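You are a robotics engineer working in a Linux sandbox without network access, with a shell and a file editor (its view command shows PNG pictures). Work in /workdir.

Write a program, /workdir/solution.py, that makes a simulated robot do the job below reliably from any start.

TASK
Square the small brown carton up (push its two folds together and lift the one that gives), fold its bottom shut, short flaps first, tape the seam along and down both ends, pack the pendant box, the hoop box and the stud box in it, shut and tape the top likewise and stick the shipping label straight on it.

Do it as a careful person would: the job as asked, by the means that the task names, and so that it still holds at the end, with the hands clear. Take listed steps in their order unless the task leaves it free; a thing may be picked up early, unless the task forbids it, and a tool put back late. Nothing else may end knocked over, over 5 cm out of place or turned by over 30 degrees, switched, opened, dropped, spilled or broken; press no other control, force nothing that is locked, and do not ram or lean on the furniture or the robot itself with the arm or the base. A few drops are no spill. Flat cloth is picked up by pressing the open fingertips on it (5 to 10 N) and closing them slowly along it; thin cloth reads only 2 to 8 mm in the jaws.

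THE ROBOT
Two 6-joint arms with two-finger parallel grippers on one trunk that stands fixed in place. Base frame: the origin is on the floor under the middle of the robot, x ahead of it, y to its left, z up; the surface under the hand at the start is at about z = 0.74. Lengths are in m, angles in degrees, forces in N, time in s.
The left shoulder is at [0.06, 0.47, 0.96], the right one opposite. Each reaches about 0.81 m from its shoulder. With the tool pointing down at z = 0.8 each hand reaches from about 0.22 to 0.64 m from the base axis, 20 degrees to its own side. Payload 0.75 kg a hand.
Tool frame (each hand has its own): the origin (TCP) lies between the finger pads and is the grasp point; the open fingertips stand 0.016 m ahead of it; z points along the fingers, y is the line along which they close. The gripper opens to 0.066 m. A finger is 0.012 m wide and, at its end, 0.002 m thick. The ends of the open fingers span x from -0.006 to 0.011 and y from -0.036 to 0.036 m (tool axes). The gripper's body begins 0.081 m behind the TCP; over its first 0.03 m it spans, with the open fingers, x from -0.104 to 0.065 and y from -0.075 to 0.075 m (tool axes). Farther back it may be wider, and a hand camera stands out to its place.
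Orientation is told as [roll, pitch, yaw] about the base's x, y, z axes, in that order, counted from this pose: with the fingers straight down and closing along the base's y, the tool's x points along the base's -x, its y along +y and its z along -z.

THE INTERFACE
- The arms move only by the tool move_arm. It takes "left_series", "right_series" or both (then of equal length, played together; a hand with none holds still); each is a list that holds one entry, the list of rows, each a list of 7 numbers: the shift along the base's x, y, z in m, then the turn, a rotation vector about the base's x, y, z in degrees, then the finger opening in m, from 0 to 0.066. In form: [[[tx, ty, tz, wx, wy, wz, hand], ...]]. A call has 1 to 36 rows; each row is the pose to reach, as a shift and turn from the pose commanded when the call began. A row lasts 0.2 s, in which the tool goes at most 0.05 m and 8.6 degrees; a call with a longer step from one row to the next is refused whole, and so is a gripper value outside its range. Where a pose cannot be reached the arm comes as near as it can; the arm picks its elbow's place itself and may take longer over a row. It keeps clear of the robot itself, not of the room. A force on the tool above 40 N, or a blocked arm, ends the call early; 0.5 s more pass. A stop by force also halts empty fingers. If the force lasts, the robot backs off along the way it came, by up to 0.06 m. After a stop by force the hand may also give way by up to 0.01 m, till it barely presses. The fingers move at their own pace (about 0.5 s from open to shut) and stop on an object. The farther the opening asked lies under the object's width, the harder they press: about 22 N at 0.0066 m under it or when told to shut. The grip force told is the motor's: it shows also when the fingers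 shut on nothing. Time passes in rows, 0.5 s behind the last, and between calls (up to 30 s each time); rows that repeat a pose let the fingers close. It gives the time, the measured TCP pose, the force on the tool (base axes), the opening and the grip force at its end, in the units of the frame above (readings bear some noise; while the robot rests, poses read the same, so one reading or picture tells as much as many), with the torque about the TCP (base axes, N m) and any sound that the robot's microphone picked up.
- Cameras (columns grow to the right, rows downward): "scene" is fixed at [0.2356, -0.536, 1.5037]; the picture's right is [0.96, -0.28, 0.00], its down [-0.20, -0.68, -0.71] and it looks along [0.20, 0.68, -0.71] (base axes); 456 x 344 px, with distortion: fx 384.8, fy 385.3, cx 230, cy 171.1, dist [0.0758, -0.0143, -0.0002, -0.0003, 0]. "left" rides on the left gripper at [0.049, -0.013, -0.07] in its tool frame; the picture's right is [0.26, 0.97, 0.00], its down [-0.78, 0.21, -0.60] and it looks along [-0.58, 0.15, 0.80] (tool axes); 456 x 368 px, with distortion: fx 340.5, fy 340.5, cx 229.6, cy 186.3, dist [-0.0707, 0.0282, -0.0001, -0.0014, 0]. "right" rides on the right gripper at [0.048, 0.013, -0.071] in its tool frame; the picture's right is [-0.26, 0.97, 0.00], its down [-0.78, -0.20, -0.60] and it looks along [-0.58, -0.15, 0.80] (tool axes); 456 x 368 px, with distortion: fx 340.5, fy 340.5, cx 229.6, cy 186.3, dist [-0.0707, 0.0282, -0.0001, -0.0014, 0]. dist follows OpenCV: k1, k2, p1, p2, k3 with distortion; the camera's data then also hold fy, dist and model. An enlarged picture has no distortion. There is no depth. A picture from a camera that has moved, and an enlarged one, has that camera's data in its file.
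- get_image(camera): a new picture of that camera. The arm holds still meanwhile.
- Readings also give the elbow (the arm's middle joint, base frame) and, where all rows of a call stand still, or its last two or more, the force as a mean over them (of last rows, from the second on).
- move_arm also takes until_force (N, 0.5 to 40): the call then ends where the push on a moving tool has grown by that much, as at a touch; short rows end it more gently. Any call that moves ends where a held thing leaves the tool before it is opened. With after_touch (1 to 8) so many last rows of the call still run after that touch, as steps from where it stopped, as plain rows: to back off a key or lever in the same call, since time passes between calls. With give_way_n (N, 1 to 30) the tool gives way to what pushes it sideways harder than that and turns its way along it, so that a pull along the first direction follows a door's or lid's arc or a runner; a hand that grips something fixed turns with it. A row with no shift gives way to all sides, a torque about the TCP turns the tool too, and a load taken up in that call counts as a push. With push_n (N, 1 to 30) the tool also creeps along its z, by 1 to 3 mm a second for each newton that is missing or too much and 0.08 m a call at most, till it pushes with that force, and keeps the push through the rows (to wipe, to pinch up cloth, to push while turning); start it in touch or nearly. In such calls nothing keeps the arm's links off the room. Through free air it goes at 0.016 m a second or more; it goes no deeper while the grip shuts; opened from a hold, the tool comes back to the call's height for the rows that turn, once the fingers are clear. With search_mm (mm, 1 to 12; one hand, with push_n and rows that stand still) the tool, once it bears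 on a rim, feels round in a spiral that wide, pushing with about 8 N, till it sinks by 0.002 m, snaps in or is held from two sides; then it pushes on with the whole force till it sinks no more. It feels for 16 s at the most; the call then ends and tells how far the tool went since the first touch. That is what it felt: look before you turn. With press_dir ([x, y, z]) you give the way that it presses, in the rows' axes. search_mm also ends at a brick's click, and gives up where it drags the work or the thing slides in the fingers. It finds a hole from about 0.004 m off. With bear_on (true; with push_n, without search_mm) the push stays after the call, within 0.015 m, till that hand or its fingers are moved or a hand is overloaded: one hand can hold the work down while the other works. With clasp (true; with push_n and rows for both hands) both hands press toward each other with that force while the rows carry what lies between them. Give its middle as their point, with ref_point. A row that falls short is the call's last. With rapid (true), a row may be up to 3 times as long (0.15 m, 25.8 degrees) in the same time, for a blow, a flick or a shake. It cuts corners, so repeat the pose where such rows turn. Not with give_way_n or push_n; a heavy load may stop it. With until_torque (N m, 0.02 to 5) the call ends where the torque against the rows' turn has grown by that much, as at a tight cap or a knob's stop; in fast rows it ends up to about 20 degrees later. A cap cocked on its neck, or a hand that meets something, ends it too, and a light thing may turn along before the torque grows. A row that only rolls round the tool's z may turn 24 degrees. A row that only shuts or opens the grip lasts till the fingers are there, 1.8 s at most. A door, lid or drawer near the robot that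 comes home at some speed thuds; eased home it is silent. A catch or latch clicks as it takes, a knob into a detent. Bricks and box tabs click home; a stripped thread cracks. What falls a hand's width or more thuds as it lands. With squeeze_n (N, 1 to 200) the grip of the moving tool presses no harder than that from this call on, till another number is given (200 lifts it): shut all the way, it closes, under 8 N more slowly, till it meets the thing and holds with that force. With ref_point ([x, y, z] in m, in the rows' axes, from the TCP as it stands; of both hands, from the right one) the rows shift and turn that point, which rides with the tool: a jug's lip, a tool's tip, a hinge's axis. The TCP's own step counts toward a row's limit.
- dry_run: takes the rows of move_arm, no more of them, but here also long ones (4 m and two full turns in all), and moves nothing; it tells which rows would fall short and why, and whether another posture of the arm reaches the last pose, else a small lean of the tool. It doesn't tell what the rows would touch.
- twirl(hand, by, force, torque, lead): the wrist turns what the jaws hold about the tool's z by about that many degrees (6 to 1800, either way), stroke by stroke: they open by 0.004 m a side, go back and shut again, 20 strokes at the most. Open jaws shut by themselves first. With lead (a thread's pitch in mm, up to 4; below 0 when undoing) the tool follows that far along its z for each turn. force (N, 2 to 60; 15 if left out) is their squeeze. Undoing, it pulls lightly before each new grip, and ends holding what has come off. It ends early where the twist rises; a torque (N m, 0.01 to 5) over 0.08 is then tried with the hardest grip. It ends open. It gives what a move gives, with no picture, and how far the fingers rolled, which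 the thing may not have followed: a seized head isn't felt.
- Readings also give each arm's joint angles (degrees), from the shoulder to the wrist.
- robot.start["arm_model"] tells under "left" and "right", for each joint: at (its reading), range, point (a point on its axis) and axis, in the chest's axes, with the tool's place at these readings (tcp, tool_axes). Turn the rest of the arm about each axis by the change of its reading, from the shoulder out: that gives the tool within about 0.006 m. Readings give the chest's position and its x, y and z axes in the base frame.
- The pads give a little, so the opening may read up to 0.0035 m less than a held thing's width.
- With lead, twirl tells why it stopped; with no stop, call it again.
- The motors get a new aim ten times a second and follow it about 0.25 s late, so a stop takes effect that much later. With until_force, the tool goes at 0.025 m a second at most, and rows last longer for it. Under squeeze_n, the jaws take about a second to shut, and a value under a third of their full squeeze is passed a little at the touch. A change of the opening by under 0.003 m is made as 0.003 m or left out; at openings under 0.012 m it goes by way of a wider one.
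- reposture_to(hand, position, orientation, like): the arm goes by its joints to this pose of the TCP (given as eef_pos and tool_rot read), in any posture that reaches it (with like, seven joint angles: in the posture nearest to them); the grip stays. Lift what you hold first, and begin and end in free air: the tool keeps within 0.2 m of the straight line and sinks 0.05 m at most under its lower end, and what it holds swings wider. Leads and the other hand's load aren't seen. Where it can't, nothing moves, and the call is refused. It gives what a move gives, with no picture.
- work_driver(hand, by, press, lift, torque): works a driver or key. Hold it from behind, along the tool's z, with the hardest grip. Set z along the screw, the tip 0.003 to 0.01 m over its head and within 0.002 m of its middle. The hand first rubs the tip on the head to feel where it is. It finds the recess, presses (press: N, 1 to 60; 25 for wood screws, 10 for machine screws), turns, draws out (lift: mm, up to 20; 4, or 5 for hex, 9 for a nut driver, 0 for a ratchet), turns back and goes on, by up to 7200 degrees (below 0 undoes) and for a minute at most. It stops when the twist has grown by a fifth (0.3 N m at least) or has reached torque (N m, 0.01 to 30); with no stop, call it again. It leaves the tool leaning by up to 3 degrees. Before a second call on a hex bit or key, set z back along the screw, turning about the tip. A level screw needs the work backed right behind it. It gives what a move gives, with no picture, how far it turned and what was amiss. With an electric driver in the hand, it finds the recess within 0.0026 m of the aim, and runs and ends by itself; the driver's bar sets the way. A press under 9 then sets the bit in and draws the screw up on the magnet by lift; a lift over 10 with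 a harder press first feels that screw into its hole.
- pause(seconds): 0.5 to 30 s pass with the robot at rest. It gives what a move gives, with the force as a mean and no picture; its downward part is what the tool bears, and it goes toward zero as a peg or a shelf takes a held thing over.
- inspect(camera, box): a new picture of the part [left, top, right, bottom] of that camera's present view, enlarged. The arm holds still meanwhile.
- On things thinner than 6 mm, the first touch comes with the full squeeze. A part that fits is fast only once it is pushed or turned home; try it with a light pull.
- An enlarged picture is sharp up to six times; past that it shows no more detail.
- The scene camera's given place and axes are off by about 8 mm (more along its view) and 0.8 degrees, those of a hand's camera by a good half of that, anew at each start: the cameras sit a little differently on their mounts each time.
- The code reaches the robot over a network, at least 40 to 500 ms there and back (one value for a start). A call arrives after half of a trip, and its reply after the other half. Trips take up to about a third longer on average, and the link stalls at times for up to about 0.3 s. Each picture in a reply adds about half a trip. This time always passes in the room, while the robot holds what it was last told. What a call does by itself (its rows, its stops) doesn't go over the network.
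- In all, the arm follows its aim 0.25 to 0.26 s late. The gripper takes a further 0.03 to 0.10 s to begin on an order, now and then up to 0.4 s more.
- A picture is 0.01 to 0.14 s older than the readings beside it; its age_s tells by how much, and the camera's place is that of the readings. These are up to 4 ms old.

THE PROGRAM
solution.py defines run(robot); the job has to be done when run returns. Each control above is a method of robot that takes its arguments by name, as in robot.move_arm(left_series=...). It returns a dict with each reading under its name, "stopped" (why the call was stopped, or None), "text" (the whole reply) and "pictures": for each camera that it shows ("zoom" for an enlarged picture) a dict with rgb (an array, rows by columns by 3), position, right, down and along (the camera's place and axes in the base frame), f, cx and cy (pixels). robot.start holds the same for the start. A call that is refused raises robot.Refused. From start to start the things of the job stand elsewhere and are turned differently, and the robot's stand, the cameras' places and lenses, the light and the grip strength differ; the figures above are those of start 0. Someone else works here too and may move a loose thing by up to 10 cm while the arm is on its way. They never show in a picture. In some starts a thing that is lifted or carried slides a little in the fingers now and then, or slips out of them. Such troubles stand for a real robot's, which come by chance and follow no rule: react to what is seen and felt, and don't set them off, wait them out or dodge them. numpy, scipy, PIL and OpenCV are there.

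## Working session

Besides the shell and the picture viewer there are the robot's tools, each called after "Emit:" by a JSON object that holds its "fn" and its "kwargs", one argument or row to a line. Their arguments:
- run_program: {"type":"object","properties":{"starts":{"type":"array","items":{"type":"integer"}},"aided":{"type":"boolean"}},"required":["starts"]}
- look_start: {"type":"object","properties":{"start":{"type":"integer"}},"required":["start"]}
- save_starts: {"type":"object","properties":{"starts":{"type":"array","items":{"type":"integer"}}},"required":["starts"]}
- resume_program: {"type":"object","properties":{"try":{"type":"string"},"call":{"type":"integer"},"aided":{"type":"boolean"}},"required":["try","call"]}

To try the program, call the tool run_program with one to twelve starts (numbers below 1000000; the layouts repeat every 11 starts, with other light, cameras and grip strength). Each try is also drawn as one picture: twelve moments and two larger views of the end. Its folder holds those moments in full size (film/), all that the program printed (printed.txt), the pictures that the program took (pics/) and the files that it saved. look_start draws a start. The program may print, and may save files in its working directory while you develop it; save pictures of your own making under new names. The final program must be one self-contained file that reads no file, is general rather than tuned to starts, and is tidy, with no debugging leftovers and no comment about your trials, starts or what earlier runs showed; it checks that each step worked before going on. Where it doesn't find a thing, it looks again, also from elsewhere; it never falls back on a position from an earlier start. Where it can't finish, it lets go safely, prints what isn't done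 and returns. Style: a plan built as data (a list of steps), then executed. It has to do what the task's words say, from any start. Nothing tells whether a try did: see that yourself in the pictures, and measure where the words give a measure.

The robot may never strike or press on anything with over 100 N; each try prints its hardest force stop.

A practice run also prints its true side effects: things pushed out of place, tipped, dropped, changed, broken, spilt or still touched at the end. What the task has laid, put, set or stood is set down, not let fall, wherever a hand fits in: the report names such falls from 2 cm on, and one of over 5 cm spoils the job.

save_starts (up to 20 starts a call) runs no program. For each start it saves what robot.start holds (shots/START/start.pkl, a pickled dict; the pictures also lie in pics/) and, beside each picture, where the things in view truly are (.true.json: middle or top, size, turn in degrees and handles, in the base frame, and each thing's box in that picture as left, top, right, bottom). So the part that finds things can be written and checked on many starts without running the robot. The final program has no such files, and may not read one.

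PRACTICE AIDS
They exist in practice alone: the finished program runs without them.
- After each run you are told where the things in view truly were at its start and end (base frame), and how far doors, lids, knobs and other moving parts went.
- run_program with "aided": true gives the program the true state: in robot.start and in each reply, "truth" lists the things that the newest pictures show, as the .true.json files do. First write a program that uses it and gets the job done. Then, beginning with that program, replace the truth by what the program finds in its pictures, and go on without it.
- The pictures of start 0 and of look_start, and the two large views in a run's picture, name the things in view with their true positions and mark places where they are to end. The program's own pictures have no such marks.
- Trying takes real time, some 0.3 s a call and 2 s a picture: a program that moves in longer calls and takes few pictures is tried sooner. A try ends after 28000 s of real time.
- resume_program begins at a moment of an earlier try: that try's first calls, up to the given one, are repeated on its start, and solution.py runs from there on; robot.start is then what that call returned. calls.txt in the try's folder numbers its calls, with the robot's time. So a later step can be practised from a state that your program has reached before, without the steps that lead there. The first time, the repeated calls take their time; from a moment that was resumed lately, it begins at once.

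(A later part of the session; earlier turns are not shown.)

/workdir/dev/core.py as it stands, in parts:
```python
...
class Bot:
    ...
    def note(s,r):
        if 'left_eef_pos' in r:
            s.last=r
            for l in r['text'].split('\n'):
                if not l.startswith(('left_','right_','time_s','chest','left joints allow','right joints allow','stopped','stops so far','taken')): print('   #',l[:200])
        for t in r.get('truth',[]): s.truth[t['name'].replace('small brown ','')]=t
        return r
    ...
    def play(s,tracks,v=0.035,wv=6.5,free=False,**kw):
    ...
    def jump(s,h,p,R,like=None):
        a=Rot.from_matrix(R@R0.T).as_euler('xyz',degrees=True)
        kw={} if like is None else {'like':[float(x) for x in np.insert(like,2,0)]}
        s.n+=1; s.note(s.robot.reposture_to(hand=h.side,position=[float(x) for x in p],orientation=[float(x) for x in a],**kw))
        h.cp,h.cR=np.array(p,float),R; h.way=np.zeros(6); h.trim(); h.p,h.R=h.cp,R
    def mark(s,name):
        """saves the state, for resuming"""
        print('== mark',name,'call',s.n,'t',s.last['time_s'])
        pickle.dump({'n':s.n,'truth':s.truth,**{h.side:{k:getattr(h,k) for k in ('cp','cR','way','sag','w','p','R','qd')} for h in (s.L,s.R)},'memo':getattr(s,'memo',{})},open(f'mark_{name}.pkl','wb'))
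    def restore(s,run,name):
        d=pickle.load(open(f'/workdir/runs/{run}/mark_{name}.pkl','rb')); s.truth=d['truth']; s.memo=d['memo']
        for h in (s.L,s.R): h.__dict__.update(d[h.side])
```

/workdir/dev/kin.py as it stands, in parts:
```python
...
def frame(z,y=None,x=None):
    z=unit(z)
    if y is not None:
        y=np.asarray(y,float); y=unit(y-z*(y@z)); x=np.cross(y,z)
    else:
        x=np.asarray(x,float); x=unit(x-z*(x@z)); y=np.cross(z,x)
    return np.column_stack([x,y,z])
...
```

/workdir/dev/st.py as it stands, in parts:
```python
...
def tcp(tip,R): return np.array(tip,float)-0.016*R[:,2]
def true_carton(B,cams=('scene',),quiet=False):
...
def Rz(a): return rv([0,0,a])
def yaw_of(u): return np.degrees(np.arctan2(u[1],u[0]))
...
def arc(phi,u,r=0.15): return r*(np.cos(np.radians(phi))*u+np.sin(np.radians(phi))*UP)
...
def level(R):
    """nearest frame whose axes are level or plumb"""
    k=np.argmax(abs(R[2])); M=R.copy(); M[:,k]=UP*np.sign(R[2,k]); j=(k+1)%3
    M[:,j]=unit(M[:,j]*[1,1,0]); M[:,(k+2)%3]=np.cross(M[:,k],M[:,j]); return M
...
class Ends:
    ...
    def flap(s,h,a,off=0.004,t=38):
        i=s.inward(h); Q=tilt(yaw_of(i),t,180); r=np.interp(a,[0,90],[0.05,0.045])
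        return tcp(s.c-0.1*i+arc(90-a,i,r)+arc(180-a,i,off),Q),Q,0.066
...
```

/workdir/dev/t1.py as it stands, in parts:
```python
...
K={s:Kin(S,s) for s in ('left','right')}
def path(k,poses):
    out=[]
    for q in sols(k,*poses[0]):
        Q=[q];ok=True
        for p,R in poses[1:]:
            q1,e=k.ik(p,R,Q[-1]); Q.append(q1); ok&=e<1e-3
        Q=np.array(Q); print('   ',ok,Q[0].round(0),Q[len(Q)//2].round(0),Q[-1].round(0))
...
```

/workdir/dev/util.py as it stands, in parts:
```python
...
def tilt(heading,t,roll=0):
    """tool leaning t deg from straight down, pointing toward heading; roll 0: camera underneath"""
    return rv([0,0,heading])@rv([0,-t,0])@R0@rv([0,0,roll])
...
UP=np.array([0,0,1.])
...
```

View /workdir/pics/m.png

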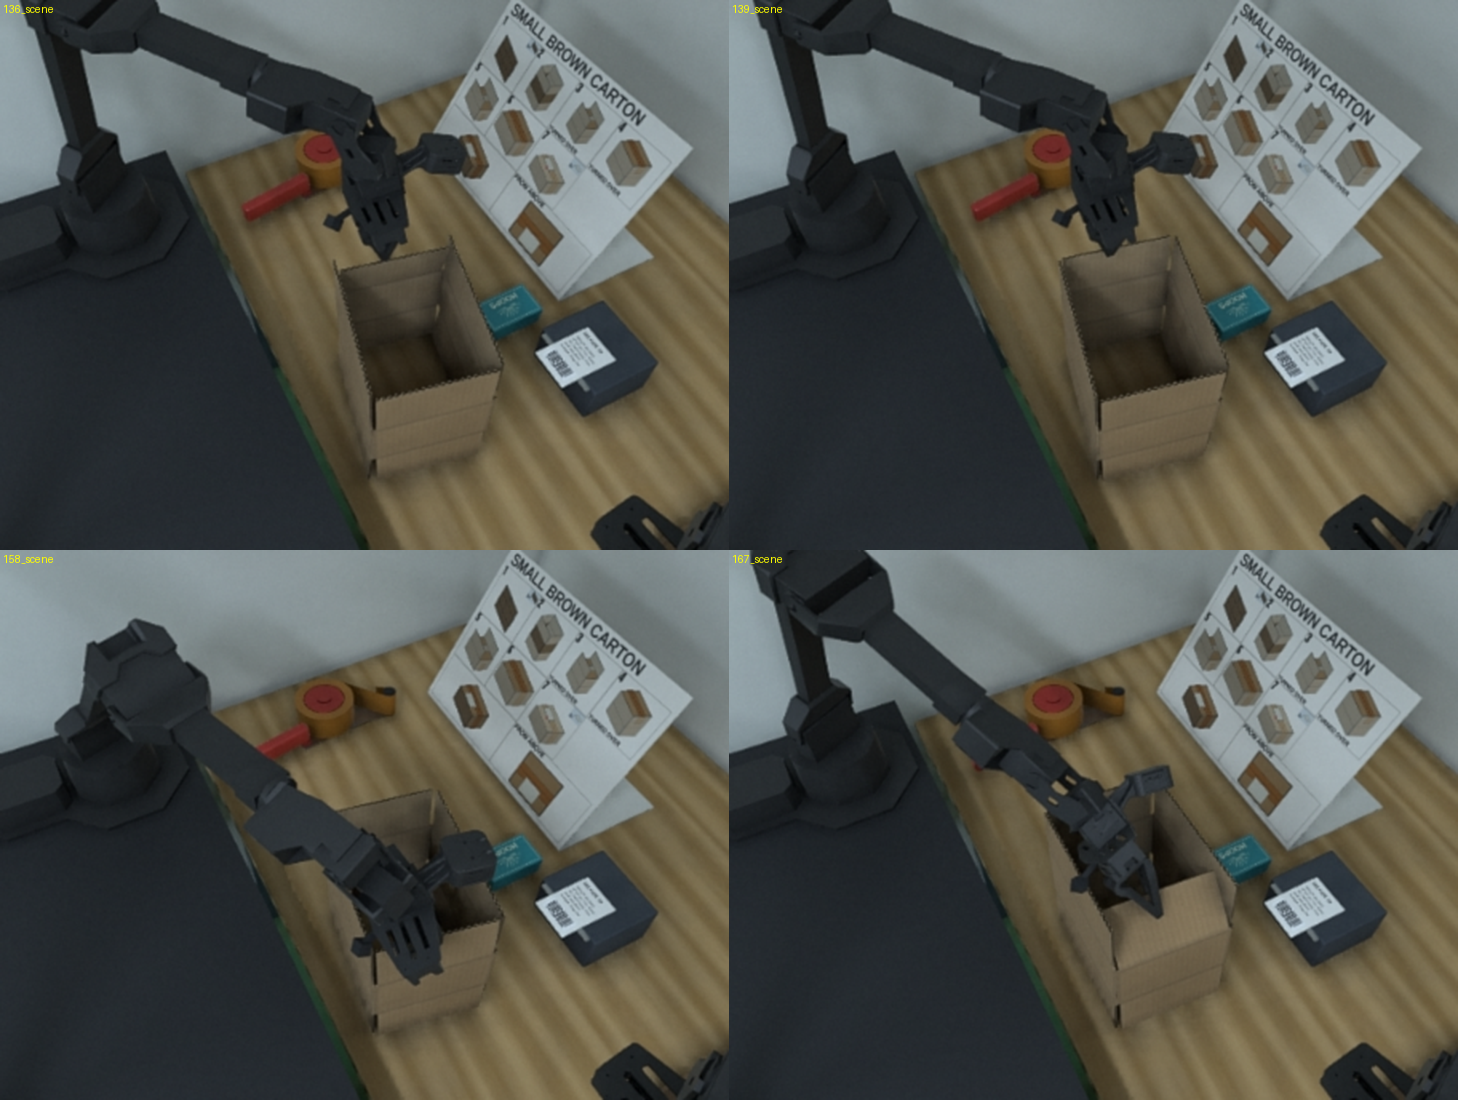

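```bash
cd /workdir
cat >> dev/st.py <<'E'
class Flaps:
    """the four flaps that point up"""
    def __init__(s,B,rim): s.B=B; s.rim=rim; s.look()
    def look(s):
        c,M,phi=true_carton(s.B); u=level(M)[:,0]; s.u=u*-np.sign(u[1]); s.n=np.cross(UP,s.u); s.c=np.r_[c[:2],s.rim]
    def hinge(s,k):
        i,d,z={'left':(s.u,0.1,0),'right':(-s.u,0.1,0),'near':(s.n,0.077,0.004),'far':(-s.n,0.077,0.004)}[k]
        return s.c-d*i+z*UP,i
    def pinch(s,h,k,lean,top,side=0):
        B=s.B; hinge,i=s.hinge(k); ax=np.cross(UP,i); e=ax*np.sign(ax@([0.06,0.47 if h is B.L else -0.47,0]-hinge))
        Q0=frame(-UP*np.cos(np.radians(lean))-e*np.sin(np.radians(lean)),x=-e if k in('left','right') else e)
        def at(a,w,r=0.056): M=rv(a*ax); return hinge+side*e+M@(r*UP),M@Q0,w
        B.fly(h,(np.r_[h.p[:2],max(h.p[2],s.rim+0.13)],),at(0,0.066,0.125),at(0,0.066,0.11)); B.play({h:[at(0,0.066)]},v=0.015); B.go(h,w=0); print(k,h)
        B.play({h:[at(a,0) for a in np.linspace(0,top,5)[1:]]},wv=3); true_carton(B)
        B.play({h:[at(top*0.7,0.03)]}); B.fly(h,at(top*0.55,0.04,0.125)); s.look()
    def push(s,h,k,Q,a0,top,r=0.05,side=0,hold=0):
        B=s.B; hinge,i=s.hinge(k)
        def at(a,off=0.004): return tcp(hinge+side*s.u+arc(90-a,i,r)+arc(180-a,i,off),Q),Q,0
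        p=at(a0,0.025)[0]
        B.fly(h,(np.r_[h.p[:2],max(h.p[2],s.rim+0.13)],),(np.r_[p[:2],s.rim+0.12],Q,0),at(a0,0.025))
        B.play({h:[at(a) for a in np.linspace(a0,60,5)]},v=0.012); print(k,h); true_carton(B)
        B.play({h:[at(a) for a in np.linspace(60,top,6)]},v=0.012); print(k,h); true_carton(B)
        for _ in range(hold): B.note(B.robot.pause(seconds=30))
        B.play({h:[at(a,0.008) for a in np.linspace(top,40,6)]},v=0.02); B.fly(h,(np.r_[h.p[:2],s.rim+0.12],)); s.look()
E
cat > solution.py <<'E'
import sys,time; sys.path.insert(0,'/workdir/dev')
from st import *
def run(robot):
    B=Bot(robot); L,R=B.L,B.R; B.restore('031_start7','stood'); B.n=99
    F=Flaps(B,0.9035)
    for h in (L,R):
        B.go(h,h.p+0.04*UP); B.jump(h,[0.33,0.3 if h is L else -0.36,1.06],R0,like=[30,25,100,0,60,0])
    F.pinch(L,'right',25,35); F.pinch(L,'left',5,35)
    F.push(L,'left',tilt(yaw_of(F.u),38,180),15,115,r=0.045,hold=3)
    B.fly(L,([0.33,0.33,1.06],R0))
    F.push(R,'right',tilt(yaw_of(-F.u),38,180),15,115,r=0.045)
    B.fly(R,([0.33,-0.36,1.06],R0))
    B.mark('short')
    F.pinch(L,'far',15,28,0.03); F.pinch(L,'near',15,28,0.03)
    B.mark('broken')
    Q=tilt(yaw_of(F.u),15,0)
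    F.push(L,'near',Q,12,92); F.push(L,'far',Q,12,92)
    B.mark('folded')
E
cat > /tmp/a.py <<'E'
import sys; sys.path.insert(0,'/workdir/dev')
from t1 import *
c=np.array([0.334,0.031,0.9035]); u=Rz(-98)[:,0]; n=np.cross(UP,u)
for k,i,d,lean,side in (('left',u,0.1,5,0),('right',-u,0.1,25,0),('near',n,.077,15,0.03),('far',-n,.077,15,0.03)):
    hinge=c-d*i; ax=np.cross(UP,i); e=ax*np.sign(ax@([0.06,0.47,0]-hinge))
    Q0=frame(-UP*np.cos(np.radians(lean))-e*np.sin(np.radians(lean)),x=-e if k in('left','right') else e)
    def at(a,r=0.056): M=rv(a*ax); return hinge+side*e+M@(r*UP),M@Q0
    print(k,Q0[:,0].round(2)); path(K['left'],[at(0,0.125),at(0),at(15),at(30),at(18,0.125)])
E
python3 /tmp/a.py
```

```text
left [ 0.99 -0.14  0.09]
    True [  51.   14.   77.   -3.   85. -137.] [  57.   26.   74.  -14.   88. -130.] [  60.   32.   53.  -16.  106. -132.]
right [ 0.9  -0.13  0.42]
near [ 0.13  0.96 -0.26]
    True [ 59.   9.  86.  10.  74. -41.] [ 53.  20.  85.  22.  76. -49.] [ 50.  23.  68.  23.  92. -46.]
    True [  59.    9.   86. -170.  -74.  139.] [  53.   20.   85. -158.  -76.  131.] [  50.   23.   68. -157.  -92.  134.]
far [ 0.13  0.96 -0.26]
    True [ 46.  35.  46.  12.  90. -51.] [ 50.  24.  79.   2.  56. -50.] [ 53.  17.  78.  -2.  62. -47.]
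    False [  46.   35.   46. -168.  -90.  129.] [  50.   24.   79. -175.  -56.  130.] [  53.   17.   78. -175.  -62.  133.]
```

```bash
cd /workdir; python3 - <<'E'
s=open('dev/st.py').read()
s=s.replace("x=-e if k in('left','right') else e)","x=e)")
s=s.replace("def at(a,w,r=0.056): M=rv(a*ax); return hinge+side*e+M@(r*UP),M@Q0,w","def at(a,w,r=0.056): M=rv(a*ax); return hinge+side*e+M@(0.056*UP+(r-0.056)*Q0[:,2]/Q0[2,2]),M@Q0,w")
open('dev/st.py','w').write(s)
s=open('/tmp/a.py').read()
s=s.replace("x=-e if k in('left','right') else e)","x=e)").replace("M@(r*UP)","M@(0.056*UP+(r-0.056)*Q0[:,2]/Q0[2,2])")
open('/tmp/a.py','w').write(s)
E
python3 /tmp/a.py
```

```text
left [-0.99  0.14 -0.09]
    True [52. 14. 78. -3. 85. 44.] [ 57.  26.  74. -14.  88.  50.] [ 60.  31.  55. -15. 105.  49.]
right [-0.9   0.13 -0.42]
    True [ 74.  44.  32. -23.  94.  63.] [ 68.  31.  69. -18.  56.  70.] [ 70.  20.  76. -16.  58.  71.]
    True [  75.   44.   32.  157.  -94. -117.] [  68.   31.   69.  162.  -56. -109.] [  70.   20.   75.  164.  -58. -109.]
near [ 0.13  0.96 -0.26]
    True [ 57.   6.  89.  10.  73. -43.] [ 53.  20.  85.  22.  76. -49.] [ 48.  21.  72.  23.  91. -48.]
    True [  57.    6.   89. -170.  -73.  137.] [  53.   20.   85. -158.  -76.  131.] [  48.   21.   72. -157.  -91.  132.]
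far [ 0.13  0.96 -0.26]
    True [ 44.  32.  51.  12.  88. -54.] [ 50.  24.  79.   2.  56. -50.] [ 52.  14.  82.  -1.  61. -48.]
    False [  44.   32.   51. -168.  -88.  126.] [  50.   24.   79. -175.  -56.  130.] [  52.   14.   81. -175.  -61.  132.]
```

Emit:
{"fn": "resume_program", "kwargs": {
  "try": "031_start7",
  "call": 99,
  "aided": true
}}

```text
start 7: the program crashed; ended at 330 s after 66 calls; force stops 0; side effects: none; picture: runs/039_start7/film.png
truly, at the start (base frame, m): pendant box middle [0.26, -0.044, 0.757], turned 0.0 degrees; small brown carton inside top [0.33, 0.275, 0.818], turned -90.0 degrees; hoop box middle [0.549, 0.082, 0.757], turned -180.0 degrees; stud box middle [0.413, -0.146, 0.757], turned 34.0 degrees; shipping label middle [0.563, -0.05, 0.815], turned -90.0 degrees; small brown carton right wall middle [0.37, 0.1, 0.744], turned to 2.0 degrees (shut 90.0, open 0.0); small brown carton left wall middle [0.37, 0.3, 0.748], turned to 2.0 degrees (shut 90.0, open 0.0); small brown carton back wall middle [0.37, 0.125, 0.751], turned to 178.0 degrees (shut 90.0, open 0.0); small brown carton right bottom flap middle [0.29, 0.1, 0.744], turned to -0.0 degrees (shut 90.0, open 0.0); small brown carton left top flap middle [0.45, 0.3, 0.748], turned to 0.0 degrees (shut 90.0, open 0.0); small brown carton front top flap middle [0.454, 0.275, 0.742], turned to 0.0 degrees (shut 90.0, open 0.0); small brown carton back bottom flap middle [0.286, 0.125, 0.751], turned to 0.0 degrees (shut 90.0, open 0.0); small brown carton right top flap middle [0.45, 0.1, 0.744], turned to -0.0 degrees (shut 90.0, open 0.0); small brown carton left bottom flap middle [0.29, 0.3, 0.748], turned to 0.0 degrees (shut 90.0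, open 0.0); small brown carton back top flap middle [0.454, 0.125, 0.751], turned to 0.0 degrees (shut 90.0, open 0.0); small brown carton front bottom flap middle [0.286, 0.275, 0.742], turned to 0.0 degrees (shut 90.0, open 0.0)
truly, at the end (base frame, m): small brown carton middle [0.325, 0.02, 0.861], turned -78.0 degrees; pendant box middle [0.288, -0.56, 0.757], turned 4.0 degrees; small brown carton inside top [0.4, 0.035, 0.901], turned -78.0 degrees; hoop box middle [0.549, 0.082, 0.757], turned -180.0 degrees; stud box middle [0.285, -0.468, 0.757], turned 2.0 degrees; shipping label middle [0.563, -0.05, 0.815], turned -90.0 degrees; small brown carton front bottom flap middle [0.326, 0.02, 0.945], turned to 1.1 degrees (shut 90.0, open 0.0); small brown carton left bottom flap middle [0.382, 0.117, 0.941], turned to 10.7 degrees (shut 90.0, open 0.0); small brown carton right bottom flap middle [0.421, -0.067, 0.941], turned to 12.3 degrees (shut 90.0, open 0.0); small brown carton back bottom flap middle [0.479, 0.029, 0.945], turned to -0.1 degrees (shut 90.0, open 0.0); small brown carton left wall middle [0.382, 0.124, 0.861], turned to 81.7 degrees (shut 90.0, open 0.0); small brown carton right wall middle [0.422, -0.075, 0.861], turned to 81.7 degrees (shut 90.0, open 0.0); small brown carton front top flap middle [0.326, 0.02, 0.778], turned to 0.4 degrees (shut 90.0, open 0.0); small brown carton back wall middle [0.479, 0.029, 0.861], turned to 98.3 degrees (shut 90.0, open 0.0); small brown carton left top flap middle [0.382, 0.124, 0.782], turned to 0.0 degrees (shut 90.0, open 0.0); small brown carton right top flap middle [0.422, -0.075, 0.782], turned to -0.0 degrees (shut 90.0, open 0.0)
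truly, parts that move: small brown carton right wall turns from 90 (shut) to 0 (open) degrees: 2 at the start, 2 to 91.5 on the way, 81.7 at the end; small brown carton left wall turns from 90 (shut) to 0 (open) degrees: 2 at the start, 2 to 91.5 on the way, 81.7 at the end; small brown carton back wall turns from 90 (shut) to 0 (open) degrees: 178 at the start, 88.5 to 178 on the way, 98.3 at the end; small brown carton right bottom flap turns from 90 (shut) to 0 (open) degrees: -0 at the start, -0 to 33.9 on the way, 12.3 at the end; small brown carton left top flap turns from 90 (shut) to 0 (open) degrees: 0 at the start, 0 to 0 on the way, 0 at the end; small brown carton front top flap turns from 90 (shut) to 0 (open) degrees: 0 at the start, -2.8 to 4.9 on the way, 0.4 at the end; small brown carton back bottom flap turns from 90 (shut) to 0 (open) degrees: 0 at the start, -1.1 to 0.2 on the way, -0.1 at the end; small brown carton right top flap turns from 90 (shut) to 0 (open) degrees: -0 at the start, -0 to -0 on the way, -0 at the end
B:13
== mark short call 138 t 297.3
far l [0.4182 0.063  0.9618] dp [-0.5 -0.5 -1.7] dR [ 0.1 -0.2 -0.5] F [ 2.8 -1.1  5.6] w 0.0025
  t307.0 carton [0.326 0.013 0.867] u [ 0.23 -0.97 -0.  ] v [ 0.09  0.02 -1.  ] phi 78.6 ft:5 lB:11 rB:12
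  t310.1 carton [0.318 0.009 0.861] u [ 0.27 -0.96 -0.  ] v [-0.  0. -1.] phi 78.4 lB:11 rB:12
near l [0.2368 0.0187 0.9649] dp [0.6 0.7 1.4] dR [ 0.1 -0.2 -0. ] F [ 0.3 -1.6  4.3] w 0.0025
  t318.2 carton [0.326 0.012 0.867] u [ 0.29 -0.96 -0.  ] v [-0.1  -0.03 -0.99] phi 83.3 bt:9 lB:11 rB:12
  t320.8 carton [0.334 0.013 0.861] u [ 0.25 -0.97 -0.  ] v [-0.  0. -1.] phi 83.0 lB:11 rB:12
== mark broken call 154 t 320.8
near l [0.2965 0.0067 0.952 ] dp [-1.8 -1.9  0.6] dR [-0.3  0.2  0.2] F [-0.4  0.   3. ] w 0.0
  t324.7 carton [0.382 0.021 0.861] u [ 0.19 -0.98 -0.  ] v [-0.  0. -1.] phi 83.0 lB:11 rB:12
near l [0.307  0.0102 0.9257] dp [ 0.2 -0.6  0.5] dR [-0.3  0.2  0. ] F [ 0.1 -1.7  3.1] w 0.0
  t326.8 carton [0.402 0.024 0.861] u [ 0.2  -0.98 -0.  ] v [-0.  0. -1.] phi 81.8 bt:2 lB:11 rB:12
  t330.0 carton [0.402 0.025 0.861] u [ 0.2  -0.98 -0.  ] v [-0.  0. -1.] phi 81.7 bt:2 lB:11 rB:12
Traceback (most recent call last):
  File "solution.py", line 17, in run
    F.push(L,'near',Q,12,92); F.push(L,'far',Q,12,92)
                              ~~~~~~^^^^^^^^^^^^^^^^^
  File "/workdir/dev/st.py", line 149, in push
    B.fly(h,(np.r_[h.p[:2],max(h.p[2],s.rim+0.13)],),(np.r_[p[:2],s.rim+0.12],Q,0),at(a0,0.025))
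    ~~~~~^^^^^^^^^^^^^^^^^^^^^^^^^^^^^^^^^^^^^^^^^^^^^^^^^^^^^^^^^^^^^^^^^^^^^^^^^^^^^^^^^^^^^^^
  File "/workdir/dev/core.py", line 90, in fly
    def fly(s,h,*poses,**kw): return s.play({h:list(poses)},free=True,**kw)
                                     ~~~~~~^^^^^^^^^^^^^^^^^^^^^^^^^^^^^^^^
  File "/workdir/dev/core.py", line 61, in play
    rows={h:h.commands(dense[h]) for h in hs}
            ~~~~~~~~~~^^^^^^^^^^
  File "/workdir/dev/core.py", line 30, in commands
    if e>0.006: raise Exception(f'unreachable {s.side} {p.round(3)} z {R[:,2].round(2)} q {q.round(0)} {e:.3f}')
                ^^^^^^^^^^^^^^^^^^^^^^^^^^^^^^^^^^^^^^^^^^^^^^^^^^^^^^^^^^^^^^^^^^^^^^^^^^^^^^^^^^^^^^^^^^^^^^^^
Exception: unreachable left [0.49  0.047 1.023] z [ 0.06 -0.25 -0.97] q [ 42.  59.   2.   9. 106. -31.] 0.009
```

```bash
cd /workdir; head -20 runs/039_start7/printed.txt | cut -c1-170
```

```text
  t143.8 carton [0.334 0.031 0.861] u [-0.24 -0.97 -0.  ] v [-0.  0. -1.] phi 91.5 
right l [ 0.3139 -0.0648  0.9578] dp [ 4.3  1.  -1.7] dR [ 0.3 -0.3  0.4] F [ 1.3 -5.6  4.4] w 0.0025
  t160.7 carton [0.331 0.026 0.869] u [-0.12 -0.99  0.07] v [-0.01 -0.07 -1.  ] phi 87.3 rB:34
  t163.4 carton [0.332 0.043 0.861] u [-0.12 -0.99 -0.  ] v [-0.  0. -1.] phi 85.0 rB:12
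left l [0.3466 0.1437 0.9596] dp [2.3 1.2 0.1] dR [ 0.2  0.1 -0.1] F [-0.1 -1.   3.2] w 0.0022
  t171.5 carton [0.349 0.03  0.863] u [ 0.07 -1.    0.02] v [-0.   -0.02 -1.  ] phi 80.8 fB:-2 lB:29 rB:12
  t173.8 carton [0.347 0.015 0.861] u [ 0.09 -1.   -0.  ] v [-0.  0. -1.] phi 80.7 lB:11 rB:12
left l [0.3411 0.0878 0.9423] dp [-0.1 -0.2  0.2] dR [-0.3 -0.4  0.4] F [-4.5  4.   0.5] w 0.0
  t180.8 carton [ 0.343 -0.022  0.861] u [ 0.13 -0.99 -0.  ] v [-0.  0. -1.] phi 80.2 lB:11 rB:12
left l [0.3402 0.084  0.8983] dp [-1.4  1.5 -2.4] dR [ 0.  -0.   0.3] F [-1.1 -1.6  3.6] w 0.0
  t182.9 carton [ 0.342 -0.034  0.861] u [ 0.13 -0.99 -0.  ] v [-0.  0. -1.] phi 79.4 lB:11 rB:12
  t278.1 carton [ 0.342 -0.034  0.861] u [ 0.13 -0.99 -0.  ] v [-0.  0. -1.] phi 79.3 lB:11 rB:12
right r [ 0.3539 -0.109   0.9439] dp [ 2.4 -2.8  1.8] dR [-0.3  0.1 -0.2] F [-6.8 -6.2  0.1] w 0.0
  t288.3 carton [0.346 0.005 0.861] u [ 0.18 -0.98 -0.  ] v [-0.  0. -1.] phi 79.3 lB:11 rB:13
right r [ 0.3588 -0.0985  0.9174] dp [ 8.1  2.3 16.7] dR [ 2.1 -1.1 -1. ] F [ 2.1 -2.3 17.1] w 0.0
  t290.4 carton [0.351 0.02  0.861] u [ 0.19 -0.98 -0.  ] v [-0.  0. -1.] phi 77.9 bt:4 ft:-3 lB:11 rB:13
  t293.6 carton [0.349 0.02  0.861] u [ 0.19 -0.98 -0.  ] v [-0.  0. -1.] phi 77.9 lB:11 rB:13
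== mark short call 138 t 297.3
far l [0.4182 0.063  0.9618] dp [-0.5 -0.5 -1.7] dR [ 0.1 -0.2 -0.5] F [ 2.8 -1.1  5.6] w 0.0025
  t307.0 carton [0.326 0.013 0.867] u [ 0.23 -0.97 -0.  ] v [ 0.09  0.02 -1.  ] phi 78.6 ft:5 lB:11 rB:12
```

```bash
cd /workdir; for r in 031 032 033 034 035 036; do echo == $r; grep -v "^Trace\|File\|\^\^" runs/${r}_start7/printed.txt | tail -22 | cut -c1-150 | sed 's/  */ /g'; done
```

```text
== 031
 r [ 0.3724 -0.0922 0.8639] dp [ 0.4 -2.7 -0.2] dR [ 0.2 -0.1 -0.2] F [-5.3 -3.4 4.7] w 0.066
 t140.9 carton [0.342 0.027 0.861] u [-0.3 -0.95 -0. ] v [-0. 0. -1.] phi 109.9 
l [0.3673 0.1594 0.8597] dp [-4.7 3.9 -6.4] dR [ 0.3 1. -0.8] F [ 4.8 -3.5 -5.8] w 0.066 
 r [ 0.3684 -0.1165 0.8641] dp [-3.6 -1. -2. ] dR [-0. -0. 0.4] F [ 6.1 4.2 -6.4] w 0.066
l [0.3677 0.2098 0.8821] dp [-4.3 4.3 -4. ] dR [ 0.1 1. -0.2] F [ 4.8 -1.5 -5.7] w 0.066 
 r [ 0.3698 -0.1676 0.8856] dp [-2.2 -2.1 -0.5] dR [-0.1 0. 0.4] F [ 5.3 2.5 -5.7] w 0.066
 t143.6 carton [0.334 0.031 0.861] u [-0.24 -0.97 -0. ] v [-0. 0. -1.] phi 91.5 
== mark stood call 99 t 143.6
 t143.6 carton [0.334 0.031 0.861] u [-0.24 -0.97 -0. ] v [-0. 0. -1.] phi 91.5 
l [0.3524 0.0881 0.9286] dp [ 4.1 -2.3 2.3] dR [-0.6 -0.5 0.7] F [ 1.9 -0.1 6.1] w 0.0 
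 r [ 0.3223 -0.0282 0.9334] dp [ 3.4 -0.2 7.1] dR [ 0.8 -0.5 -0.6] F [ 2.1 -0.4 6.7] w 0.0
 t155.5 carton [0.332 0.033 0.861] u [-0.24 -0.97 -0. ] v [-0. 0. -1.] phi 90.3 ft:2 lB:73 rB:79
 t157.8 carton [0.33 0.032 0.861] u [-0.24 -0.97 -0. ] v [-0. 0. -1.] phi 88.7 lB:36 rB:39
l [0.3497 0.0842 0.9175] dp [ 1.2 -7. 10.9] dR [-1.6 -0.1 0.7] F [ 1.2 0.2 18.2] w 0.0 
 r [ 0.3252 -0.027 0.918 ] dp [ 6.5 1.8 11.4] dR [ 1.5 -1.4 -0.3] F [ 2.2 1.6 12. ] w 0.0
 t160.7 carton [0.332 0.031 0.861] u [-0.24 -0.97 -0. ] v [-0. 0. -1.] phi 88.8 lB:84 rB:97
 t163.0 carton [0.33 0.029 0.861] u [-0.24 -0.97 -0. ] v [-0. 0. -1.] phi 87.3 lB:43 rB:50
l [0.3505 0.0836 0.9191] dp [ 0.4 -14.1 26.9] dR [-3.2 -0.1 2. ] F [ 3.5 -3.8 31.3] w 0.0 
 r [ 0.327 -0.0261 0.9175] dp [ 9.9 9.2 25.3] dR [ 3.3 -3.3 0.6] F [ 4.5 8.4 17.6] w 0.0
 t165.7 carton [0.333 0.03 0.861] u [-0.25 -0.97 -0. ] v [ 0. 0. -1.] phi 87.5 bt:2 lB:82 rB:96
 t168.0 carton [0.329 0.03 0.861] u [-0.25 -0.97 -0. ] v [-0. 0. -1.] phi 87.4 lB:56 rB:63
== mark short call 117 t 168.0
== 032
 t143.8 carton [0.334 0.031 0.861] u [-0.24 -0.97 -0. ] v [-0. 0. -1.] phi 91.5 
100 0 [ 0.0034 0.0007 -0.0028] [-0.0019 0.0004 0.0034] [2.3 0.7 3.5] [ 0. -0.4 5.8]
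 t154.9 carton [0.334 0.035 0.861] u [ 0.42 -0.91 -0. ] v [-0. 0. -1.] phi 30.9 fB:-2 lB:4
 t157.3 carton [0.335 0.039 0.884] u [ 0.53 -0.85 -0.06] v [ 0.01 0.08 -1. ] phi 48.5 lB:4
100 0 [ 0.0025 0.0012 -0.0012] [ 0.0042 -0.0004 0.0074] [ 1.2 -0.9 2.1] [ 1.2 -0.4 8.5]
 t159.6 carton [0.338 0.033 0.861] u [ 0.5 -0.87 -0. ] v [-0. 0. -1.] phi 31.4 fB:-2 lB:4
 t161.9 carton [0.337 0.036 0.887] u [ 0.53 -0.84 -0.04] v [ 0.04 0.07 -1. ] phi 48.9 lB:4
100 10 [ 0.0025 0.0007 -0.003 ] [-0.0008 0.0002 0.0005] [1.5 0. 3.3] [0.2 0.5 5.1]
 t164.2 carton [0.34 0.03 0.861] u [ 0.54 -0.84 -0. ] v [-0. 0. -1.] phi 33.4 fB:-2 lB:4
 t177.1 carton [0.353 0.033 0.87 ] u [ 0.72 -0.69 -0.09] v [-0.01 0.11 -0.99] phi 53.3 lB:4
100 30 [ 0.0038 0.0005 -0.003 ] [-0.0005 0.0022 0.0055] [ 2.2 -0.3 4.8] [ 0.6 -0.6 7.5]
 t179.4 carton [0.362 0.018 0.861] u [ 0.8 -0.59 -0. ] v [-0. 0. -1.] phi 42.1 lB:4
 t212.4 carton [0.365 0.036 0.875] u [ 0.84 -0.52 -0.16] v [-0.08 0.18 -0.98] phi 55.2 lB:4
100 60 [ 0.0014 -0.0008 -0.0028] [0.0003 0.0015 0.0055] [ 1.9 -0.3 4.4] [ 0. -0.4 6.6]
 t214.7 carton [0.366 0.017 0.861] u [ 0.85 -0.53 -0. ] v [-0. 0. -1.] phi 42.0 lB:4
 t278.3 carton [0.368 0.036 0.876] u [ 0.86 -0.49 -0.18] v [-0.09 0.19 -0.98] phi 56.6 lB:4
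130 10 [ 0.001 -0.006 0.0099] [-0.0009 0.0001 -0.0005] [-2.6 0.4 17.2] [1.6 1.9 3.2]
 t281.4 carton [0.371 0.015 0.861] u [ 0.87 -0.49 -0. ] v [-0. -0. -1.] phi 42.6 lB:4
 t295.0 carton [0.369 0.041 0.875] u [ 0.85 -0.49 -0.17] v [-0.09 0.19 -0.98] phi 53.7 lB:4
 t295.0 carton [0.368 0.042 0.875] u [ 0.85 -0.5 -0.16] v [-0.08 0.18 -0.98] phi 53.9 lB:4
== 033
 t143.8 carton [0.334 0.031 0.861] u [-0.24 -0.97 -0. ] v [-0. 0. -1.] phi 91.5 
100 0 [ 7. -1. 16.] [-2. 0. -1.] [ 0.8 2.2 17.3] [-0.3 -1.8 6.1]
 t155.2 carton [0.35 0.082 0.861] u [-0.08 -1. -0. ] v [-0. 0. -1.] phi 86.1 bt:4 fB:-3 lB:65 rB:2
 t157.7 carton [0.346 0.083 0.861] u [-0.08 -1. -0. ] v [-0. 0. -1.] phi 85.9 lB:33
100 0 [-1. -8. 17.] [-4. 2. -1.] [-0.6 -2.3 16.7] [0.8 1.2 3.9]
 t160.0 carton [0.346 0.086 0.863] u [-0.11 -0.99 0.01] v [-0. -0.01 -1. ] phi 86.1 bt:3 lB:58
 t162.3 carton [0.344 0.085 0.861] u [-0.11 -0.99 -0. ] v [-0. 0. -1.] phi 85.5 lB:33
100 10 [-1. -8. 16.] [-3. 1. -1.] [ 1.1 -3.8 15.3] [1.4 0.5 3.5]
 t164.6 carton [0.344 0.087 0.862] u [-0.12 -0.99 0.01] v [-0. -0.01 -1. ] phi 86.1 bt:2 lB:58
 t177.6 carton [0.342 0.087 0.861] u [-0.12 -0.99 -0. ] v [-0. 0. -1.] phi 85.6 lB:33
100 30 [-1. -8. 17.] [-3. 2. -0.] [ 1.2 -3.7 16.2] [1.5 0.9 3.5]
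 t179.9 carton [0.344 0.091 0.864] u [-0.13 -0.99 0.03] v [-0.01 -0.03 -1. ] phi 85.8 bt:2 lB:54
 t212.8 carton [0.344 0.093 0.861] u [-0.11 -0.99 -0. ] v [-0. 0. -1.] phi 85.5 lB:33
100 60 [-1. -9. 17.] [-4. 1. -1.] [ 2.1 -4.6 16.6] [0.7 1.3 2.5]
 t215.1 carton [0.345 0.095 0.862] u [-0.11 -0.99 0.01] v [-0. -0.01 -1. ] phi 85.4 lB:50
 t278.7 carton [0.343 0.096 0.861] u [-0.12 -0.99 -0. ] v [-0. 0. -1.] phi 84.9 lB:33
130 10 [ 2. -18. 35.] [-3. 2. -0.] [-0.6 -5.1 28.1] [0.8 2.8 3.3]
 t281.7 carton [0.35 0.098 0.861] u [-0.14 -0.99 0. ] v [-0. -0. -1.] phi 84.2 bB:3 bt:7 fB:-4 lB:53
 t295.4 carton [0.342 0.101 0.861] u [-0.16 -0.99 -0. ] v [-0. 0. -1.] phi 84.6 lB:33
 t295.4 carton [0.342 0.101 0.861] u [-0.16 -0.99 -0. ] v [-0. 0. -1.] phi 84.6 lB:33
== 034
 t143.8 carton [0.334 0.031 0.861] u [-0.24 -0.97 -0. ] v [-0. 0. -1.] phi 91.5 
100 0 [4. 3. 1.] [ 1. -1. 0.] [2.2 0.1 3.8] [-3.9 -6.1 -0.2]
 t154.9 carton [0.297 0.02 0.861] u [ 0.48 -0.87 -0. ] v [-0. 0. -1.] phi 43.6 
 t157.2 carton [0.304 0.034 0.872] u [ 0.55 -0.83 -0.07] v [ 0.05 0.12 -0.99] phi 59.8 
100 0 [6. 3. 2.] [ 1. -0. 0.] [2.9 0.1 4.2] [-2.4 -3.5 0.2]
 t159.5 carton [0.306 0.015 0.861] u [ 0.56 -0.83 -0. ] v [-0. 0. -1.] phi 45.4 
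 t161.8 carton [0.311 0.033 0.872] u [ 0.61 -0.79 -0.07] v [ 0.04 0.11 -0.99] phi 60.1 
100 10 [6. 5. 1.] [1. 0. 1.] [3.2 1.2 4.7] [-0.9 -2.9 -0.5]
 t164.1 carton [0.312 0.013 0.861] u [ 0.61 -0.79 -0. ] v [-0. 0. -1.] phi 46.5 
 t177.0 carton [0.315 0.033 0.871] u [ 0.65 -0.75 -0.06] v [ 0.04 0.11 -0.99] phi 60.5 
100 30 [7. 4. 0.] [1. 1. 1.] [2.4 0.7 4.8] [-0.2 -1.1 1. ]
 t179.3 carton [0.316 0.012 0.861] u [ 0.66 -0.75 0. ] v [ 0. -0. -1.] phi 46.8 
 t212.3 carton [0.319 0.034 0.872] u [ 0.66 -0.75 -0.04] v [ 0.07 0.12 -0.99] phi 60.1 
125 20 [ 5. -1. 10.] [1. 1. 1.] [ 3. 0.9 13.2] [-0.6 -0.7 0.7]
 t215.2 carton [0.322 0.012 0.861] u [ 0.71 -0.7 -0. ] v [-0. 0. -1.] phi 46.8 
 t238.6 carton [0.32 0.033 0.875] u [ 0.59 -0.81 0. ] v [ 0.22 0.16 -0.96] phi 59.6 
 t240.3 carton [0.334 0.063 0.861] u [ 0.7 -0.72 -0. ] v [-0. 0. -1.] phi 66.3 
 B.play({h:[E.flap(h,0,0.05),E.flap(h,0,0.025)],g:[E.wall(g,0.05),E.wall(g,0.02)]},free=True); B.play({g:[E.wall(g,0.001)]},v=0.01); a0=0
 rows={h:h.commands(dense[h]) for h in hs}
 if e>0.006: raise Exception(f'unreachable {s.side} {p.round(3)} z {R[:,2].round(2)} q {q.round(0)} {e:.3f}')
Exception: unreachable left [0.249 0.184 0.911] z [ 0.44 -0.65 -0.62] q [ 57. -12. 153. 175. 12. -3.] 0.023
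== 035
 t143.8 carton [0.334 0.031 0.861] u [-0.24 -0.97 -0. ] v [-0. 0. -1.] phi 91.5 
0 [ 1. 2. -0.] [ 2.4 -0.3 2.7] [-4.9 -6.4 1. ] [0.336 0.039 0.861] -103 87.0 [0.6, 0.0, 0.3, 0.0]
1 [2. 2. 1.] [-6.1 4.6 -0.9] [-3.9 -6.4 1.3] [0.337 0.039 0.861] -103 87.0 [2.4, 0.0, 0.3, 0.0]
2 [3. 3. 2.] [-5.8 5.5 -0.7] [-3.4 -6.1 2.2] [0.337 0.039 0.861] -103 87.0 [4.1, 0.0, 0.3, 0.0]
3 [4. 2. 2.] [-5.9 6.2 0.1] [-4.1 -5.5 1.1] [0.339 0.038 0.861] -102 87.0 [6.0, 0.0, 0.3, 0.0]
4 [1. 1. 2.] [-5.9 4.2 -1.3] [-2.3 -5. 0.9] [0.339 0.039 0.861] -102 86.8 [0.5, 0.0, 0.3, 0.0]
5 [1. 1. 1.] [-5.9 4.9 -0.7] [-3.1 -4.4 1.4] [0.339 0.039 0.861] -102 86.7 [0.5, 0.0, 0.3, 0.0]
6 [1. 1. 1.] [-5.3 4.8 -1. ] [-3.7 -4.2 1.1] [0.339 0.039 0.861] -102 86.5 [0.5, 0.0, 0.3, 0.0]
7 [ 1. 1. -0.] [-6.4 4.9 -1.1] [-2.4 -3.9 1.4] [0.339 0.039 0.861] -101 86.4 [0.5, 0.0, 0.3, 0.0]
8 [ 0. -0. 0.] [-5.3 4.7 -0.2] [-3. -4. 2.5] [0.34 0.039 0.861] -101 86.3 [0.5, 0.0, 0.3, 0.0]
9 [ 0. -1. 0.] [-4.7 5.6 -1.1] [-2.3 -3.5 2.1] [0.34 0.039 0.861] -101 86.2 [0.5, 0.0, 0.3, 0.0]
10 [ 1. -1. 1.] [-6.2 5. -0.1] [-2.2 -3.5 1.5] [0.34 0.039 0.861] -101 86.1 [0.5, 0.0, 0.3, 0.0]
11 [ 0. -1. 0.] [-5.9 5.6 -1.7] [-2.1 -3.3 0.5] [0.34 0.04 0.861] -101 86.0 [0.5, 0.0, 0.3, 0.0]
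12 [1. 0. 0.] [-5.1 4.9 -1.1] [-2.7 -3.3 1.7] [0.34 0.04 0.861] -101 86.0 [0.5, 0.0, 0.3, 0.0]
13 [0. 1. 1.] [-5.5 6.6 -1.5] [-1.9 -3.5 1.2] [0.34 0.04 0.861] -101 85.9 [0.5, 0.0, 0.3, 0.0]
== 036
 t143.8 carton [0.334 0.031 0.861] u [-0.24 -0.97 -0. ] v [-0. 0. -1.] phi 91.5 
0 [1. 0. 0.] [-4.5 3.6 -0.8] [-3.7 -5.5 2.2] [0.334 0.032 0.861] -104 90.5 [0.0, 0.0, 0.3, 0.0]
1 [3. 1. 0.] [-4.6 4.7 0. ] [-2.8 -4.8 2.9] [0.334 0.033 0.861] -104 90.3 [1.3, 0.0, 0.3, 0.0]
2 [4. 1. 1.] [-4.5 4.5 0.1] [-1.8 -4.8 2.2] [0.322 0.033 0.861] -95 86.1 [2.3, 0.0, 0.3, 0.0]
3 [3. 2. 1.] [-6.2 4.3 -0.8] [-2.4 -4. 0. ] [0.31 0.033 0.861] -88 79.4 [3.1, 0.0, 0.3, 0.0]
4 [4. 1. 1.] [-2.9 4.9 -0.3] [-2.5 -3.7 0.3] [0.301 0.033 0.861] -82 73.7 [3.1, 0.0, 0.3, 0.0]
5 [4. 2. 0.] [-5.1 5.5 -0.9] [-1.7 -3.6 -0.5] [0.295 0.032 0.861] -79 70.3 [3.1, 0.0, 0.3, 0.0]
6 [ 3. 2. -1.] [-4.9 5.2 1.3] [-2. -2.8 0.9] [0.29 0.031 0.861] -76 67.0 [3.1, 0.0, 0.3, 0.0]
7 [ 3. 3. -1.] [-4.8 5.7 -0.7] [-1.8 -2.5 1.3] [0.286 0.03 0.861] -73 64.4 [3.1, 0.0, 0.3, 0.0]
8 [ 3. 1. -1.] [-3.8 5.4 -0.7] [-1.3 -1.5 -0.4] [0.284 0.029 0.861] -72 63.1 [1.8, 0.0, 0.3, 0.0]
9 [ 3. 2. -1.] [-3.6 6.4 -0.1] [-0.7 -2. 1.2] [0.284 0.029 0.861] -71 62.3 [3.1, 0.0, 0.3, -0.9]
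10 [ 4. 2. -1.] [-3.7 5.2 0. ] [-1.1 -1.7 -0.1] [0.285 0.028 0.861] -70 60.3 [3.6, 0.0, 0.3, -1.1]
11 [ 4. 2. -1.] [-4. 5.6 -0.9] [-0.6 -1.7 1.2] [0.286 0.027 0.861] -69 57.5 [3.8, 0.0, 0.2, -1.2]
12 [ 5. 3. -1.] [-4.4 6.2 -0.1] [-0.6 -1.5 0.4] [0.288 0.026 0.862] -68 55.8 [3.8, 0.0, 0.0, -1.2]
13 [ 4. 3. -1.] [-4.6 4.6 -1.4] [-0.9 -1.9 0.5] [0.289 0.025 0.862] -67 52.9 [3.8, 0.0, -0.2, -1.2]
```

```bash
cd /workdir
cat > /tmp/a.py <<'E'
import sys; sys.path.insert(0,'/workdir/dev')
from t1 import *
c=np.array([0.334,0.031,0.9035]); u=Rz(-104)[:,0]; n=np.cross(UP,u)
for side,i in (('left',u),('right',-u)):
  for roll in (0,180):
    print(side,roll); path(K[side],[(c-0.1*i+r*i+z*UP,tilt(yaw_of(i),t,roll)) for r,z,t in ((0,0.1,88),(0.04,0.07,88),(0.05,0.04,75),(0.04,0.01,55),(0.03,-0.01,45))])
E
python3 /tmp/a.py
```

```text
left 0
    True [ 23.  21. 113. -85. -82.  46.] [ 31.  25. 111. -89. -67.  47.] [  36.   21.  107. -121.  -50.   73.]
    True [  23.   21.  114.   95.   82. -134.] [  31.   24.  111.   91.   67. -133.] [  36.   21.  107.   59.   50. -107.]
left 180
    True [  23.   21.  113.  -85.  -82. -134.] [  31.   25.  111.  -89.  -67. -133.] [  36.   21.  107. -121.  -50. -107.]
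    True [ 23.  21. 113.  95.  82.  46.] [ 31.  25. 111.  91.  67.  47.] [ 36.  21. 107.  59.  50.  73.]
right 0
    True [ 46.   9. 133. -37. -56.  22.] [ 51.  18. 122. -39. -41.  24.] [  53.   17.  114. -112.  -17.   96.]
    True [  46.    9.  133.  143.   56. -158.] [  51.   18.  122.  141.   41. -156.] [ 53.  17. 114.  68.  17. -83.]
right 180
    True [  46.    9.  133.  -37.  -56. -158.] [  51.   18.  122.  -39.  -41. -156.] [  53.   17.  114. -112.  -17.  -84.]
    True [ 46.   9. 133. 143.  56.  22.] [ 51.  18. 122. 141.  41.  24.] [ 53.  17. 114.  68.  17.  96.]
```

```bash
cd /workdir; cat > solution.py <<'E'
import sys,time; sys.path.insert(0,'/workdir/dev')
from st import *
def run(robot):
    B=Bot(robot); L,R=B.L,B.R; B.restore('031_start7','stood'); B.n=99
    F=Flaps(B,0.9035)
    for h,k,roll in ((L,'left',0),(R,'right',180)):
        hinge,i=F.hinge(k)
        def at(x,z,t): Q=tilt(yaw_of(i),t,roll); return tcp(hinge+x*i+z*UP,Q),Q,0.04
        B.go(h,h.p+0.04*UP); B.jump(h,*at(-0.05,0.12,88)[:2],like=[30,20,115,100,70,-134 if roll==0 else 40])
        B.fly(h,at(0.015,0.11,88),at(0.02,0.1,88))
        for x,z,t in ((0.028,0.094,88),(0.036,0.089,88),(0.044,0.085,88),(0.052,0.081,88),(0.06,0.076,88),(0.07,0.068,88),(0.078,0.056,85),(0.08,0.04,78),(0.07,0.02,68),(0.06,0.0,55),(0.048,-0.018,45)):
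            B.play({h:[at(x,z,t)]},v=0.008,wv=4); print(x,z,(h.dp*1000).round(),h.force,end=''); true_carton(B)
        for _ in range(2 if h is L else 0): B.note(robot.pause(seconds=30))
        B.play({h:[at(0.045,0.02,45)]},v=0.015); B.fly(h,at(-0.02,0.08,45)); F.look()
    B.mark('short')
E
```

```text
(no output)
```

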